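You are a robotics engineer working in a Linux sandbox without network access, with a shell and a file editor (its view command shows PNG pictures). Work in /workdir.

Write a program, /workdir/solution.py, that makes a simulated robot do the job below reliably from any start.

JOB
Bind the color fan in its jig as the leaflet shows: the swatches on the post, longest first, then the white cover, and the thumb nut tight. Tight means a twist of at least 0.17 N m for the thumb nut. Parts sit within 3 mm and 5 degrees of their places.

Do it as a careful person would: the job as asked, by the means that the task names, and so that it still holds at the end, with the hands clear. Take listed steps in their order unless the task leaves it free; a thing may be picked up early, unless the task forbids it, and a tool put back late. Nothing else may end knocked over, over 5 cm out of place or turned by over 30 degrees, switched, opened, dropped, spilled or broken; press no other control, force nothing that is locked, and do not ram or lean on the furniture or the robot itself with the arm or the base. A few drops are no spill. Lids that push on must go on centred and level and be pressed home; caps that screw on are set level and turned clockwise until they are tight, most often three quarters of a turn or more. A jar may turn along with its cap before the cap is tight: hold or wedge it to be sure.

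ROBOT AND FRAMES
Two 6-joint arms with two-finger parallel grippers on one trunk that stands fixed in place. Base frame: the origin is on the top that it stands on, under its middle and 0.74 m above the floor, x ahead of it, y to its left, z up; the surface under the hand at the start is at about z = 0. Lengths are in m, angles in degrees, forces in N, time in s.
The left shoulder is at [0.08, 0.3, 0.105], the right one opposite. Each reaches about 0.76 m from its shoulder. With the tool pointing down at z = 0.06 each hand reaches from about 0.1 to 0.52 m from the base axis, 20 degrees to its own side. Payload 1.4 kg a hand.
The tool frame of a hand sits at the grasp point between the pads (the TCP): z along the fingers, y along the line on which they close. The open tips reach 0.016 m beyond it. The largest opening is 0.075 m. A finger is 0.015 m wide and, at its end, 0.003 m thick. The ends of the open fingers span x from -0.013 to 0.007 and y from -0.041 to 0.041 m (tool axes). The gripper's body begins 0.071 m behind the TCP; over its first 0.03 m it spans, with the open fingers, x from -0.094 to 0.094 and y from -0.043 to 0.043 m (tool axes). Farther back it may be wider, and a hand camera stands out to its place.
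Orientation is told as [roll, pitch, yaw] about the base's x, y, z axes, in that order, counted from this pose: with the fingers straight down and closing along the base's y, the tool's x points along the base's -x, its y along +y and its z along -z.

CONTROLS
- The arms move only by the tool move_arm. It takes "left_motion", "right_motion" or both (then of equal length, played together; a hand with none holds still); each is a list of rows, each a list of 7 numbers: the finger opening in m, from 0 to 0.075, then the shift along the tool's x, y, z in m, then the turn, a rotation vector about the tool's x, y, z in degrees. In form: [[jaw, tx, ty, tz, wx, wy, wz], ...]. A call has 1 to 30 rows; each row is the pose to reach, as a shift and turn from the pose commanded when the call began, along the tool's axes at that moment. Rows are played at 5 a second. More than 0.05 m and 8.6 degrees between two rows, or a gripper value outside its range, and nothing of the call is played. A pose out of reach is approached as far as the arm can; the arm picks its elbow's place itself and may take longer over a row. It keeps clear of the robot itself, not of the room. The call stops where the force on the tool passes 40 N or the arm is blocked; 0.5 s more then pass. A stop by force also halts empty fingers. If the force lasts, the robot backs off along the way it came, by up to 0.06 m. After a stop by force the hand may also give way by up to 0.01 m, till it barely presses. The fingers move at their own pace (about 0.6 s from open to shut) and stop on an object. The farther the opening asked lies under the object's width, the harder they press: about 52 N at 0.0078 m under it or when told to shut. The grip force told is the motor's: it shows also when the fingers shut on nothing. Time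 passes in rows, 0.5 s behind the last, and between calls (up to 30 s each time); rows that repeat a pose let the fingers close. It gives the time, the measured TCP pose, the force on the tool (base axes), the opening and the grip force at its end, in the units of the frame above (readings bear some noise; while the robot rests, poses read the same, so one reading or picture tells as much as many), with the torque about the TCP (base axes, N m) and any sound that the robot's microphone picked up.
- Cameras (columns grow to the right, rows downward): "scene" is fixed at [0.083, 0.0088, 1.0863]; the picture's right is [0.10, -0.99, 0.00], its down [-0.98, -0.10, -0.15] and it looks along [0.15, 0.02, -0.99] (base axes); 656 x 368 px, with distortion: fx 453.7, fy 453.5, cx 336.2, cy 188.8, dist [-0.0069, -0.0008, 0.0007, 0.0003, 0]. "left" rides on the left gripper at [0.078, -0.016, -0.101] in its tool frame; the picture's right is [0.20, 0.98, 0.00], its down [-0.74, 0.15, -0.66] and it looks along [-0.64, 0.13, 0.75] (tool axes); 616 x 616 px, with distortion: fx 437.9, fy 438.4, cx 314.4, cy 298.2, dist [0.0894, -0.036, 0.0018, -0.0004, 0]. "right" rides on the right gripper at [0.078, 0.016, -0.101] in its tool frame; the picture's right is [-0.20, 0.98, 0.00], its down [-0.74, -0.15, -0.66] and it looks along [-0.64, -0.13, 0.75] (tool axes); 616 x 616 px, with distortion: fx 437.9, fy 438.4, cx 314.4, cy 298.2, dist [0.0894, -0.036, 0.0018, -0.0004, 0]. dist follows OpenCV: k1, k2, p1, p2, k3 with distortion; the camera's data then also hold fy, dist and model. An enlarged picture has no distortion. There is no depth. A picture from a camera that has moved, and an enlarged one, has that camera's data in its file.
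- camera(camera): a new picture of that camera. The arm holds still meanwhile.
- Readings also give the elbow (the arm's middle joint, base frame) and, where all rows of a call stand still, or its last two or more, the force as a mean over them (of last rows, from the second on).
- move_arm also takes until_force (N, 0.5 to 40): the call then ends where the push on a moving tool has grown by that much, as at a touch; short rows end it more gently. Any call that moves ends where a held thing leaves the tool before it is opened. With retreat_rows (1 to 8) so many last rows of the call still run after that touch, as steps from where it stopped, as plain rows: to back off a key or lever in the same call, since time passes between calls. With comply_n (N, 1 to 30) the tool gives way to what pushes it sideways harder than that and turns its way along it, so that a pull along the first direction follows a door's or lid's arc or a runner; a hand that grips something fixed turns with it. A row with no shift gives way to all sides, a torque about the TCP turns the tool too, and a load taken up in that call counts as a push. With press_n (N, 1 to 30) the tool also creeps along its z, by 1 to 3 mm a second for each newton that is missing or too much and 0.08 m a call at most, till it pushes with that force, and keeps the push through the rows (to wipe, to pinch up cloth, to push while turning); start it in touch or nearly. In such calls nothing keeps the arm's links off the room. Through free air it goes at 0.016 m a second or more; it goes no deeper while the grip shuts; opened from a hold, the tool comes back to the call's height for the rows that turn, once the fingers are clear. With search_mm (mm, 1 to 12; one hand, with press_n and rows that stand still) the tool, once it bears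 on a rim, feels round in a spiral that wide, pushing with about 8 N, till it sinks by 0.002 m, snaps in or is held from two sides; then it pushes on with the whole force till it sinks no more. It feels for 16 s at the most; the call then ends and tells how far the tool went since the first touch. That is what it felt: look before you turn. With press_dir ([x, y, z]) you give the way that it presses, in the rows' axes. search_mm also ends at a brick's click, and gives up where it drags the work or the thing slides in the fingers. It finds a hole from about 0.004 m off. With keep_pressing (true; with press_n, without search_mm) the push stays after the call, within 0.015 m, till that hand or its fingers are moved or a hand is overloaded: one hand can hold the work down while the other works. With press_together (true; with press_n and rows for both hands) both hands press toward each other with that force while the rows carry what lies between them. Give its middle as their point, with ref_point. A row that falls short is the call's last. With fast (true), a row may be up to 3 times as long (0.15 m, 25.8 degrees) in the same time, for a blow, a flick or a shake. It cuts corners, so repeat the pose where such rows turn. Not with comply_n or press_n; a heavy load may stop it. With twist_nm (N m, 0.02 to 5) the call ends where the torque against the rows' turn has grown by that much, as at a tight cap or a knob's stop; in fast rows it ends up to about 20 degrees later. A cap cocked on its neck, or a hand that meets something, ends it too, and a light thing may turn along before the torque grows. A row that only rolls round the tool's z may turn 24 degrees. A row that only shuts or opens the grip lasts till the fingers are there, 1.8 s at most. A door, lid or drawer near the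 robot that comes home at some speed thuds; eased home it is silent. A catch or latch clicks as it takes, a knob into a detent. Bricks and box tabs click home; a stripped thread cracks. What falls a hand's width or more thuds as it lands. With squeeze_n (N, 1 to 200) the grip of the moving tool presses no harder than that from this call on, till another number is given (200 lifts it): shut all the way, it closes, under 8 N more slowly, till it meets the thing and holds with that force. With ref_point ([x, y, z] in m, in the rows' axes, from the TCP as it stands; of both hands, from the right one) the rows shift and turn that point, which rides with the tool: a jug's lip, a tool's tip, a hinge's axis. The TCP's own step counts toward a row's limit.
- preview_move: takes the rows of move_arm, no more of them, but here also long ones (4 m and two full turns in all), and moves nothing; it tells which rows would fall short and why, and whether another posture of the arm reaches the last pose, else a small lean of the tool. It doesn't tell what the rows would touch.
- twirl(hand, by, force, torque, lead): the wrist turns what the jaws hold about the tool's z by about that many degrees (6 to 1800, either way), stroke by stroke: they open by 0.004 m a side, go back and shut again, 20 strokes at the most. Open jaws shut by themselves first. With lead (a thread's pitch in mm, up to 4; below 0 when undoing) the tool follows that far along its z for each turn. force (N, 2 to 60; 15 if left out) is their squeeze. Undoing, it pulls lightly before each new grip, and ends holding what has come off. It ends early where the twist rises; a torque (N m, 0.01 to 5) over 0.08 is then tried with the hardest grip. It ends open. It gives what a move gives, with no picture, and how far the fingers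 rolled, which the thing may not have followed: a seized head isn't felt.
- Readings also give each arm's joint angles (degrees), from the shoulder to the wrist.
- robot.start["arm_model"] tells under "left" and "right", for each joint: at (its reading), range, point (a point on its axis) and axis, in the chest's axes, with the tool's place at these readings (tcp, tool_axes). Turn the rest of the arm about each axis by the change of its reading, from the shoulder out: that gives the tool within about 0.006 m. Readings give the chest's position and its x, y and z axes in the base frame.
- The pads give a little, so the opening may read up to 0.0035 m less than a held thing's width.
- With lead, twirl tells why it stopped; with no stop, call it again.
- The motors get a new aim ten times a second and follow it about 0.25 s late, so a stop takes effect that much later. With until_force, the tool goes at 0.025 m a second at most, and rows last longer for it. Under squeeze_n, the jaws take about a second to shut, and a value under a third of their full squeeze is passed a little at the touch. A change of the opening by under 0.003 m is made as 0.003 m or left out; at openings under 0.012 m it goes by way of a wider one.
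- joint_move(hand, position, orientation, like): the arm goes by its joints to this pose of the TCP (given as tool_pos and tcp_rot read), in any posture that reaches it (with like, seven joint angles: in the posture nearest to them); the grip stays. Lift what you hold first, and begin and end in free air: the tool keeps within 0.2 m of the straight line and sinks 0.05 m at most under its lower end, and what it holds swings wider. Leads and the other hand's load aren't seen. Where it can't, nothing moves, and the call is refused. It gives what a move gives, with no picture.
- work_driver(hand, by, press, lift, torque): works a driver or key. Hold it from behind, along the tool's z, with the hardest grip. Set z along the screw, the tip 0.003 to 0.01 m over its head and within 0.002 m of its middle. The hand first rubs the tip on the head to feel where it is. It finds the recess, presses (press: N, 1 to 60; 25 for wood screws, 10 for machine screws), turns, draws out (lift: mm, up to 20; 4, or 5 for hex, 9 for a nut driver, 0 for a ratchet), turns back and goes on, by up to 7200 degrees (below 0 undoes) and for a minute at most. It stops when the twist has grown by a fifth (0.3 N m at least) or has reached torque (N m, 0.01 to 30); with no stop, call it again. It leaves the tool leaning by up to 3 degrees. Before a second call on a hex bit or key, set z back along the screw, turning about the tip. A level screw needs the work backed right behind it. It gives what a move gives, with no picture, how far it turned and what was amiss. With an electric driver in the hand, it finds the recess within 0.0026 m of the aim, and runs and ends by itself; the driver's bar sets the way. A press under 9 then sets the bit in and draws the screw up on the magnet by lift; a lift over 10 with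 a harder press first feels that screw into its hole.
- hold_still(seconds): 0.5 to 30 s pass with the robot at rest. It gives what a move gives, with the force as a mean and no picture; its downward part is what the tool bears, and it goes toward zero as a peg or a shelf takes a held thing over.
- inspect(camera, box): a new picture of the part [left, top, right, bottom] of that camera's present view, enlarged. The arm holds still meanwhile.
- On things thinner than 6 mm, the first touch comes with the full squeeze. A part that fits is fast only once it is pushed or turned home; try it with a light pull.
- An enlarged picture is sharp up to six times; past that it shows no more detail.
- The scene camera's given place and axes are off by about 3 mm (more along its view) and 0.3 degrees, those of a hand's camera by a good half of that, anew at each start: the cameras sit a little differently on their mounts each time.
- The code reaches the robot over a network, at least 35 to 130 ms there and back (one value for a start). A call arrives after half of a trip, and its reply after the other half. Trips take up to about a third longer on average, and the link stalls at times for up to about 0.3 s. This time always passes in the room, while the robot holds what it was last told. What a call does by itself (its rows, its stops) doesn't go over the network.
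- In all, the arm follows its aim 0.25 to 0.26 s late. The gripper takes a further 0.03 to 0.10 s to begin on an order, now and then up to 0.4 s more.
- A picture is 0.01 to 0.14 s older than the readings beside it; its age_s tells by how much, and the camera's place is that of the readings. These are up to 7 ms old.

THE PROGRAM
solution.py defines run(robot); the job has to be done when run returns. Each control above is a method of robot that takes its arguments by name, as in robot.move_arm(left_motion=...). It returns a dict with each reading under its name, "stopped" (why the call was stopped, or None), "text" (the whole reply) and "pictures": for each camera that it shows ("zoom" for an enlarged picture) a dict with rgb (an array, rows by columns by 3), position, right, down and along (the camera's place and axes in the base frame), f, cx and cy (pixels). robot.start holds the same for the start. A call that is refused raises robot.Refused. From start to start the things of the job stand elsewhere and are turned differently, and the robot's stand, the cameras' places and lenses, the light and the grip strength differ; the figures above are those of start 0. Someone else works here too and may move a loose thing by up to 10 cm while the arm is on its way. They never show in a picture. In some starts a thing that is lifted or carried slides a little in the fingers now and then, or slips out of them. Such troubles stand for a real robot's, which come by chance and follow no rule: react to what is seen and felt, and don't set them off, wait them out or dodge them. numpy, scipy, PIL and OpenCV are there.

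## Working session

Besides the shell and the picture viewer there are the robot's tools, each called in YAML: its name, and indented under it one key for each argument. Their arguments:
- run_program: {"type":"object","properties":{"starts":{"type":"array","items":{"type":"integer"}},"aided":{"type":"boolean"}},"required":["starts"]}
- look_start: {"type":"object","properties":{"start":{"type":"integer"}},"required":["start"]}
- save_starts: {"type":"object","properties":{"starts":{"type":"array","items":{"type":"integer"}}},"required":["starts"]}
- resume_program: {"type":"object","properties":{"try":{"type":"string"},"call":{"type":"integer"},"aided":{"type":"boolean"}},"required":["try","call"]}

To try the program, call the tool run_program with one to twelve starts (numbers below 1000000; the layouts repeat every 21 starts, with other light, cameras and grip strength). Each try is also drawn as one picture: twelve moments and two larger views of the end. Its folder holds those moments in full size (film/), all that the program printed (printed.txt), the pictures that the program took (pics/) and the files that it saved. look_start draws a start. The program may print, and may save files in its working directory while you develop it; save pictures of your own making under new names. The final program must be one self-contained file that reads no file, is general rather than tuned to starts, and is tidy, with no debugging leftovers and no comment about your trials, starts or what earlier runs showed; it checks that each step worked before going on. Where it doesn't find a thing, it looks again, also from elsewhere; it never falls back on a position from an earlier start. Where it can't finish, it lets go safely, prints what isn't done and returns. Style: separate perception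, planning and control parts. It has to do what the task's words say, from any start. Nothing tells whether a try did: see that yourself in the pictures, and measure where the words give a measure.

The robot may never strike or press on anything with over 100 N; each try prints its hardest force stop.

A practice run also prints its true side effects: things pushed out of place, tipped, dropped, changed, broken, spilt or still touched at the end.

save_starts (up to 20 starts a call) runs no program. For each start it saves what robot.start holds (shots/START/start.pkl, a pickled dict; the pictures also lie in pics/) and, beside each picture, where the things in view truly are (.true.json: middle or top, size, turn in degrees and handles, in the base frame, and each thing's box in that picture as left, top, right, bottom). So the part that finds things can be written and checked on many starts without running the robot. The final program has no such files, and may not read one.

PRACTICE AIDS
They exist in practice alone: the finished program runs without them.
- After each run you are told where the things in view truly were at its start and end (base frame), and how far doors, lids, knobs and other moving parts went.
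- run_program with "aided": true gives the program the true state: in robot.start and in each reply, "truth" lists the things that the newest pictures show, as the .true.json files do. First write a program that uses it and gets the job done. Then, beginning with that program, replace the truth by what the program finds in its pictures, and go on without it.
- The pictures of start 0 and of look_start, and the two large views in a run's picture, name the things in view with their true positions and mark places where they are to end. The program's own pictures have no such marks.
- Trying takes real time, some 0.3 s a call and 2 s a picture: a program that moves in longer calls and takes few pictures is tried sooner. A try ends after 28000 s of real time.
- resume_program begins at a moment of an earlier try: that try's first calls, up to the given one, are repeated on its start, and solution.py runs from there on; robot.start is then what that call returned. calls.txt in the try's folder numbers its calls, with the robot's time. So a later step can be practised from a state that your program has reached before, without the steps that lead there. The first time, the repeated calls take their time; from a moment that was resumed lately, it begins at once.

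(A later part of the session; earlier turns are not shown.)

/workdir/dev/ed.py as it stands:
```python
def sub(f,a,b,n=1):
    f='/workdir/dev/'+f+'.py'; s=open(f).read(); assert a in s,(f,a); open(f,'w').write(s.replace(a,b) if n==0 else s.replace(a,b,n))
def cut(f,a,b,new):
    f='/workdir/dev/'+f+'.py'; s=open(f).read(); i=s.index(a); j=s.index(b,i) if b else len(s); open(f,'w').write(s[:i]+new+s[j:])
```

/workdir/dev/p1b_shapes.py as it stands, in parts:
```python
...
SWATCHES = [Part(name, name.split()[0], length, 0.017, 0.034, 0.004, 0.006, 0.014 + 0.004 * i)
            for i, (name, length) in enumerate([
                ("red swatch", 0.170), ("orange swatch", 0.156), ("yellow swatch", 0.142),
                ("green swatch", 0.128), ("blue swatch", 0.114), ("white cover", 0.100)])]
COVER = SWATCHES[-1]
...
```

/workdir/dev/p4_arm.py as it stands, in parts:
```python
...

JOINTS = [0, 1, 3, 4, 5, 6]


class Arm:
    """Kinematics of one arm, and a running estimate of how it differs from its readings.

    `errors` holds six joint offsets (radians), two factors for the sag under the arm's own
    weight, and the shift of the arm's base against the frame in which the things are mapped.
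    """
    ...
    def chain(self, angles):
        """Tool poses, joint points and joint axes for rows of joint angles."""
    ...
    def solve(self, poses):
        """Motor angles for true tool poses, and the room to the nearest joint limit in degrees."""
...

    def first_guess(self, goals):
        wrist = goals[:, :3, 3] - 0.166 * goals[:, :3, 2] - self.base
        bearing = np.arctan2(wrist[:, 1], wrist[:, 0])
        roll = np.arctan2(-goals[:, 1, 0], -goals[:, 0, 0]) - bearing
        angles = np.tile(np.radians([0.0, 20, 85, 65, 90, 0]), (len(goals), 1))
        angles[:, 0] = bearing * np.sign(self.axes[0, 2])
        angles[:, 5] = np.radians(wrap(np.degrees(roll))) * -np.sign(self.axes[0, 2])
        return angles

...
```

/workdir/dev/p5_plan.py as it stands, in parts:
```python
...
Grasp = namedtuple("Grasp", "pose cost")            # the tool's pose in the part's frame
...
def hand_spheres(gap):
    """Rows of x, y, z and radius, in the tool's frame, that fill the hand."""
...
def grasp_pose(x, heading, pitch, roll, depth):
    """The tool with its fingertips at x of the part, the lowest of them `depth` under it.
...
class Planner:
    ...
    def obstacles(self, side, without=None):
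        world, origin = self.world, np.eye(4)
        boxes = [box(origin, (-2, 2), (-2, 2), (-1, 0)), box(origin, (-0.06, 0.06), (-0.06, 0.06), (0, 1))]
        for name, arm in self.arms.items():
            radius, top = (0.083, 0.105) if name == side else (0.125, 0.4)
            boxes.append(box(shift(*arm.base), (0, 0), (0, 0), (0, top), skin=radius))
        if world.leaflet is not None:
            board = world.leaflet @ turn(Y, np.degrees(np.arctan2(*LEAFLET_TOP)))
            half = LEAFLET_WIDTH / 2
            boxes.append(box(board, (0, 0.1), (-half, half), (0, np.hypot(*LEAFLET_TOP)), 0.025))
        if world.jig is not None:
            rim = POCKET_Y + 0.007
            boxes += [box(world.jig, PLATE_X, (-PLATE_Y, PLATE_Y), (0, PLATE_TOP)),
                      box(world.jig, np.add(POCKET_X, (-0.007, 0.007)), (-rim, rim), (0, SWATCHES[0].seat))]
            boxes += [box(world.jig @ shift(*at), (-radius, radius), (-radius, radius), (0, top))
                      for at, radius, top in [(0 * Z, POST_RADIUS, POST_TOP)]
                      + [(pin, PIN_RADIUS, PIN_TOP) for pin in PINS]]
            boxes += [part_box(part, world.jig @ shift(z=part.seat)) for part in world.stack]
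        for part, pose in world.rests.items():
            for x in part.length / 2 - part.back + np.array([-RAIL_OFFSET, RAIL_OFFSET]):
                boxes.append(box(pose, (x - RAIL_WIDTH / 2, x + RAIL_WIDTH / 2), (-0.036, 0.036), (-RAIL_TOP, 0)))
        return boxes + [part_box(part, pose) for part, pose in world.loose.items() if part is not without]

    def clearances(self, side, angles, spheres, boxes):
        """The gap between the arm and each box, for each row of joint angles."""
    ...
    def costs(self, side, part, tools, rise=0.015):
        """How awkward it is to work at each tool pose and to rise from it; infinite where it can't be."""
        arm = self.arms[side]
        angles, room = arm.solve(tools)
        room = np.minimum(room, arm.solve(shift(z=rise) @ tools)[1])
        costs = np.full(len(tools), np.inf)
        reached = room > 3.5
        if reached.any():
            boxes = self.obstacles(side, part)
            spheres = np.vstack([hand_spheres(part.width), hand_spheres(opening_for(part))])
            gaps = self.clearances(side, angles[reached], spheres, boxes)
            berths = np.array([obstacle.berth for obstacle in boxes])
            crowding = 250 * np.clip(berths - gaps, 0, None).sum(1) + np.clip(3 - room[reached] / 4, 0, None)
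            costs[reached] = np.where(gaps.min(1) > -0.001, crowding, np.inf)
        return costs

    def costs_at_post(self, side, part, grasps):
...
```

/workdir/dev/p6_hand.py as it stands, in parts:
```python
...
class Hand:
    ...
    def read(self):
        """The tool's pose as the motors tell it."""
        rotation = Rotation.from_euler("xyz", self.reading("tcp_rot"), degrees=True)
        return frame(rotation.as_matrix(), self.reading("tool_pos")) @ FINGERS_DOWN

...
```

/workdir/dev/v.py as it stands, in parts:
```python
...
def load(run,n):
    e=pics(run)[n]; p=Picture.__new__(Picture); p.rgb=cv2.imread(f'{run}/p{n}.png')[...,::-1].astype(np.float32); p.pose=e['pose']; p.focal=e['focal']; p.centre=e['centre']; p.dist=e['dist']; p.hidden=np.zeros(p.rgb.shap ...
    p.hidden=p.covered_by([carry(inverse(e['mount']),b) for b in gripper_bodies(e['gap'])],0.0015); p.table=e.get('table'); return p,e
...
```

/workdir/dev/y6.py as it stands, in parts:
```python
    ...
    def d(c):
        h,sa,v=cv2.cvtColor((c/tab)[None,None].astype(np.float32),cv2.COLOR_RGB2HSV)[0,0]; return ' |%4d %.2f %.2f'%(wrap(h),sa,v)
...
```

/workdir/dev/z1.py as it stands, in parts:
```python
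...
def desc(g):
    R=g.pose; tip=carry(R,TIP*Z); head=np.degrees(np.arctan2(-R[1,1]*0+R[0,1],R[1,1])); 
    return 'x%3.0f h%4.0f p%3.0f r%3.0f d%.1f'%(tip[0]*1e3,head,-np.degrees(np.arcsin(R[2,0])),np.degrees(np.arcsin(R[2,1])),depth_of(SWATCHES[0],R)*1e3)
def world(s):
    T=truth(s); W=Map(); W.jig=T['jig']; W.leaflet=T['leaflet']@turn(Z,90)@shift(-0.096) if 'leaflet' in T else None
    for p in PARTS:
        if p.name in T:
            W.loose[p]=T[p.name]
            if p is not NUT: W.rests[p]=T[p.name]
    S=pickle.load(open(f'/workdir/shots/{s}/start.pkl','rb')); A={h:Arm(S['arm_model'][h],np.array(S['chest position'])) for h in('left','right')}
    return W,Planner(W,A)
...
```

```bash
cd /workdir/dev; cat > /tmp/ed4.py <<'E'
exec(open('/workdir/dev/ed.py').read())
sub('p4_arm','''JOINTS = [0, 1, 3, 4, 5, 6]
''','''JOINTS = [0, 1, 3, 4, 5, 6]

# The robot keeps the axis of an arm's base out of these spheres round the hand: x, y, z, radius.
GUARD = np.array([(-0.020, 0, -0.055, 0.128), (0.060, 0, -0.040, 0.099)]
                 + [(x, y, z, 0.101) for x, z in ((-0.045, -0.07), (-0.04, -0.11)) for y in (-0.03, 0.03)]
                 + [(-0.010, y, -0.050, 0.096) for y in (-0.03, 0.03)])
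SHOULDER_HEIGHT = 0.105
''')
sub('p4_arm','''    def first_guess(self, goals):''','''    def leeway(self, angles):
        """For rows of motor angles, how far the hand is from where the robot would stop it short of the base."""
        tools = self.chain(angles)[0]
        centres = GUARD[:, :3] @ tools[:, :3, :3].transpose(0, 2, 1) + tools[:, None, :3, 3] - self.base
        centres[..., 2] = np.maximum(centres[..., 2] - SHOULDER_HEIGHT, 0)
        return (np.linalg.norm(centres, axis=2) - GUARD[:, 3]).min(1)

    def first_guess(self, goals):''')
sub('p5_plan','(0.083, 0.105) if name == side','(0.05, SHOULDER_HEIGHT) if name == side')
sub('p5_plan','''        reached = room > 3.5
''','''        leeway = arm.leeway(angles)
        reached = (room > 3.5) & (leeway > 0.003)
''')
sub('p5_plan','''            crowding = 250 * np.clip(berths - gaps, 0, None).sum(1) + np.clip(3 - room[reached] / 4, 0, None)
''','''            crowding = 250 * np.clip(berths - gaps, 0, None).sum(1) \\
                + np.clip(3 - room[reached] / 4, 0, None) + 200 * np.clip(0.018 - leeway[reached], 0, None)
''')
E
python /tmp/ed4.py; cat > n7.py <<'E'
exec(open('/workdir/dev/z1.py').read().split("if __name__")[0])
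D=pickle.load(open('/workdir/runs/021_start2/prev.pkl','rb')); W,P=world(2); A=P.arms['right']
ok=np.array(['every row' in d[4] for d in D]); L=A.leeway(np.array([d[3] for d in D]))
print(np.sort(L[~ok])[::-1][:22].round(3),np.sort(L[ok])[:5].round(3),(L[ok]>0.003).mean())
for i in np.argsort(-L*(~ok))[:6]: print(np.degrees(D[i][3]).round(),(D[i][0][:3,3]-A.base).round(3),D[i][4][29:130])
E
python n7.py; python z1.py $(seq 0 19) > /tmp/z2.txt; diff <(sed 's/ [0-9]*s$//' /tmp/z1.txt) <(sed 's/ [0-9]*s$//' /tmp/z2.txt) | grep '^>' | cut -c1-300
```

```text
[ 0.037  0.018  0.016  0.014  0.014  0.013  0.013  0.012  0.007  0.006  0.004  0.003  0.003  0.002 -0.    -0.001 -0.001 -0.001 -0.002 -0.002 -0.002 -0.002] [-0.002 -0.001 -0.001 -0.001 -0.001] 0.8455882352941176
[106.  -5. 144.  52. 116. -38.] [0.058 0.15  0.02 ] row 6 (row 6: the arm would meet the robot's body; short by 0.018 m and 18.0 degrees; no clear postur
[ 58. -17. 150.  54. 113. -74.] [0.155 0.053 0.029] row 6 (row 6: the arm would meet the robot's body; short by 0.003 m and 4.0 degrees; no clear posture
[ 52. -13. 141.  68.  94. 112.] [0.062 0.128 0.02 ] row 6 (row 6: the arm would meet the robot's body; short by 0.007 m and 4.0 degrees; no clear posture
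[  48.  -27.  152.   52.  103. -102.] [0.162 0.061 0.021] row 6 (row 6: the arm would meet the robot's body; short by 0.005 m and 5.0 degrees; no clear posture
[ 96. -23. 149.  60. 128. 100.] [0.053 0.14  0.02 ] row 6 (row 6: the arm would meet the robot's body; short by 0.014 m and 10.0 degrees; no clear postur
[ 82.  -4. 142.  62. 108. -39.] [0.091 0.089 0.029] row 6 (row 6: the arm would meet the robot's body; short by 0.009 m and 12.0 degrees; no clear postur
>  4 | r x 20 h-180 p -0 | l x 45 h  0 p 10 | l x 50 h  0 p 10 | r x 35 h-180 p -0 | l x 35 h  0 p 10 | r x 35 h-180 p -0 d-0.0 | r x 0 h -60 p -0 d-3.9
>  6 | r x 20 h-180 p -0 | l x 10 h  0 p 10 | l x 10 h  0 p 10 | r x 35 h-180 p -0 | r x 35 h-180 p 10 | r x 20 h-180 p-10 d-0.0 | r x 0 h  0 p -0 d-3.9
>  8 | r x 20 h-180 p -0 | l x 10 h  0 p 10 | r x 40 h-180 p 10 | r x 35 h-180 p -0 | r x 35 h-180 p 20 | r x 45 h  0 p-20 d-0.0 | r x 0 h -50 p -0 d-3.9
> 12 | r x 20 h-180 p -0 | l x 15 h  0 p 10 | l x 10 h  0 p 10 | r x 35 h-180 p -0 | r x 35 h-180 p 10 | r x 35 h  0 p-20 -> (0.38 -0.15 -89) r x 35 h-180 p -0 d-0.0 | l x 0 h-110 p -0 d-3.9
> 16 | r x 20 h-180 p -0 | l x 15 h  0 p 10 | l x 10 h  0 p 10 | r x 35 h-180 p -0 | l x 25 h  0 p 10 | r x 50 h-180 p -0 d-0.0 | r x 0 h  0 p -0 d-3.9
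```

```bash
cd /workdir/dev; cat > n4.py <<'E'
exec(open('/workdir/dev/z1.py').read().split("if __name__")[0])
W,P=world(int(sys.argv[1]))
for p in SWATCHES[:5]: del W.loose[p]; W.stack.append(p)
pose=W.loose[COVER]; A=P.arms['right']
G=[Grasp(grasp_pose(x,180,p,r,0),0) for r in(0,14) for p in(-40,-30,-20,-10) for x in(-0.012,-0.008,0,0.01,0.015,0.02)]
T=pose@np.array([g.pose for g in G]); a,room=A.solve(T); L=A.leeway(a); B=P.obstacles('right',COVER)
gaps=P.clearances('right',a,np.vstack([hand_spheres(0.034),hand_spheres(0.05)]),B); cp=P.costs_at_post('right',COVER,G)
for g,q,r,l,ga,c in zip(G,a,room,L,gaps,cp):
    if l>-0.003 and r>0: print(desc(g),np.degrees(q).round(),'room %.0f lee %.1f gap %.1f box %d/%d post %.1f'%(r,l*1e3,ga.min()*1e3,ga.argmin(),len(B),c))
E
python n4.py 2
```

```text
x-12 h-180 p-40 r  0 d-0.0 [ 45.  18. 128.  73. 105. -19.] room 15 lee 15.1 gap 9.1 box 25/28 post inf
x -8 h-180 p-40 r  0 d-0.0 [ 45.  18. 129.  72. 105. -19.] room 16 lee 13.0 gap 6.6 box 25/28 post inf
x  0 h-180 p-40 r  0 d-0.0 [ 44.  17. 131.  72. 106. -20.] room 16 lee 9.2 gap 1.6 box 25/28 post inf
x 10 h-180 p-40 r  0 d-0.0 [ 43.  15. 133.  71. 106. -20.] room 17 lee 5.1 gap -0.3 box 25/28 post inf
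x 15 h-180 p-40 r  0 d-0.0 [ 42.  14. 134.  70. 107. -21.] room 18 lee 3.4 gap 0.5 box 25/28 post inf
x 20 h-180 p-40 r  0 d-0.0 [ 42.  13. 135.  70. 107. -21.] room 18 lee 1.9 gap 1.5 box 25/28 post inf
x-12 h-180 p-30 r  0 d-0.0 [ 43.   8. 133.  68. 103. -23.] room 20 lee 7.8 gap 7.9 box 25/28 post inf
x -8 h-180 p-30 r  0 d-0.0 [ 43.   7. 134.  68. 103. -23.] room 20 lee 6.2 gap 5.3 box 25/28 post inf
x  0 h-180 p-30 r  0 d-0.0 [ 42.   6. 135.  68. 103. -24.] room 20 lee 3.2 gap 1.4 box 25/28 post inf
x 10 h-180 p-30 r  0 d-0.0 [ 40.   4. 137.  67. 104. -25.] room 21 lee 0.4 gap -0.2 box 25/28 post inf
x 15 h-180 p-30 r  0 d-0.0 [ 40.   3. 138.  67. 104. -26.] room 21 lee -0.7 gap 0.7 box 25/28 post inf
x 20 h-180 p-30 r  0 d-0.0 [ 39.   2. 139.  67. 105. -27.] room 21 lee -1.6 gap 2.3 box 25/28 post inf
x-12 h-180 p-20 r  0 d-0.0 [ 40.  -3. 137.  64. 100. -28.] room 24 lee 2.5 gap 6.6 box 25/28 post inf
x -8 h-180 p-20 r  0 d-0.0 [ 39.  -3. 138.  64. 100. -28.] room 24 lee 1.2 gap 3.8 box 25/28 post inf
x  0 h-180 p-20 r  0 d-0.0 [ 38.  -5. 140.  64. 100. -29.] room 24 lee -0.7 gap 1.0 box 25/28 post inf
x 10 h-180 p-20 r  0 d-0.0 [ 36.  -7. 141.  64. 101. -31.] room 24 lee -2.3 gap -0.1 box 25/28 post inf
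x 15 h-180 p-20 r  0 d-0.0 [ 36.  -8. 142.  64. 101. -32.] room 24 lee -2.8 gap 0.6 box 25/28 post inf
x-12 h-180 p-10 r  0 d-0.0 [ 35. -13. 142.  61.  96. -33.] room 27 lee -1.1 gap 5.5 box 25/28 post inf
x -8 h-180 p-10 r  0 d-0.0 [ 35. -14. 142.  62.  96. -34.] room 26 lee -1.8 gap 2.3 box 25/28 post inf
x  0 h-180 p-10 r  0 d-0.0 [ 33. -16. 144.  62.  96. -36.] room 26 lee -2.8 gap 0.5 box 25/28 post inf
x-12 h-171 p-40 r 11 d3.2 [ 36.  23. 123.  77.  98. -25.] room 11 lee 26.2 gap -1.2 box 5/28 post inf
x -8 h-171 p-40 r 11 d3.2 [ 36.  23. 124.  76.  98. -25.] room 12 lee 24.3 gap -0.9 box 5/28 post inf
x  0 h-171 p-40 r 11 d3.2 [ 35.  22. 126.  76.  99. -26.] room 12 lee 20.9 gap -3.3 box 25/28 post inf
x 10 h-171 p-40 r 11 d3.2 [ 33.  20. 128.  75. 100. -27.] room 13 lee 17.3 gap -4.6 box 25/28 post inf
x 15 h-171 p-40 r 11 d3.2 [ 33.  19. 129.  74. 100. -28.] room 14 lee 15.8 gap -3.8 box 25/28 post inf
x 20 h-171 p-40 r 11 d3.2 [ 32.  19. 130.  74. 101. -28.] room 14 lee 14.5 gap -2.8 box 25/28 post inf
x-12 h-173 p-30 r 12 d3.6 [ 33.  14. 127.  73.  95. -30.] room 15 lee 19.7 gap 2.5 box 25/28 post inf
x -8 h-173 p-30 r 12 d3.6 [ 33.  14. 128.  72.  95. -31.] room 16 lee 18.2 gap -1.2 box 25/28 post inf
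x  0 h-173 p-30 r 12 d3.6 [ 32.  12. 130.  72.  96. -32.] room 16 lee 15.6 gap -4.3 box 25/28 post inf
x 10 h-173 p-30 r 12 d3.6 [ 30.  11. 132.  71.  97. -33.] room 17 lee 13.1 gap -4.5 box 25/28 post inf
x 15 h-173 p-30 r 12 d3.6 [ 29.  10. 133.  71.  97. -34.] room 17 lee 12.2 gap -2.6 box 25/28 post inf
x 20 h-173 p-30 r 12 d3.6 [ 29.   9. 133.  71.  98. -35.] room 17 lee 11.4 gap -1.8 box 25/28 post inf
x-12 h-175 p-20 r 13 d3.9 [ 30.   5. 132.  69.  91. -36.] room 19 lee 14.9 gap 3.0 box 25/28 post inf
x -8 h-175 p-20 r 13 d3.9 [ 29.   5. 132.  69.  92. -37.] room 19 lee 13.8 gap -1.0 box 25/28 post inf
x  0 h-175 p-20 r 13 d3.9 [ 28.   3. 134.  69.  92. -38.] room 19 lee 12.1 gap -4.1 box 25/28 post inf
x 10 h-175 p-20 r 13 d3.9 [ 26.   2. 135.  69.  93. -40.] room 19 lee 10.7 gap -4.2 box 25/28 post inf
x 15 h-175 p-20 r 13 d3.9 [ 25.   1. 136.  69.  93. -41.] room 19 lee 10.3 gap -2.3 box 25/28 post inf
x 20 h-175 p-20 r 13 d3.9 [ 24.   0. 137.  69.  94. -42.] room 19 lee 9.9 gap -1.4 box 25/28 post inf
x-12 h-178 p-10 r 14 d4.1 [ 25.  -3. 136.  66.  87. -43.] room 22 lee 11.7 gap 3.7 box 25/28 post inf
x -8 h-178 p-10 r 14 d4.1 [ 24.  -4. 136.  66.  87. -44.] room 22 lee 11.0 gap -0.3 box 25/28 post inf
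x  0 h-178 p-10 r 14 d4.1 [ 22.  -5. 137.  67.  88. -46.] room 21 lee 10.1 gap -5.4 box 25/28 post inf
x 10 h-178 p-10 r 14 d4.1 [ 20.  -7. 139.  67.  88. -48.] room 21 lee 9.5 gap -4.2 box 25/28 post inf
x 15 h-178 p-10 r 14 d4.1 [ 19.  -7. 139.  67.  89. -49.] room 21 lee 6.7 gap -2.3 box 25/28 post inf
x 20 h-178 p-10 r 14 d4.1 [ 18.  -8. 140.  67.  89. -50.] room 21 lee 4.0 gap -0.3 box 25/28 post inf
```

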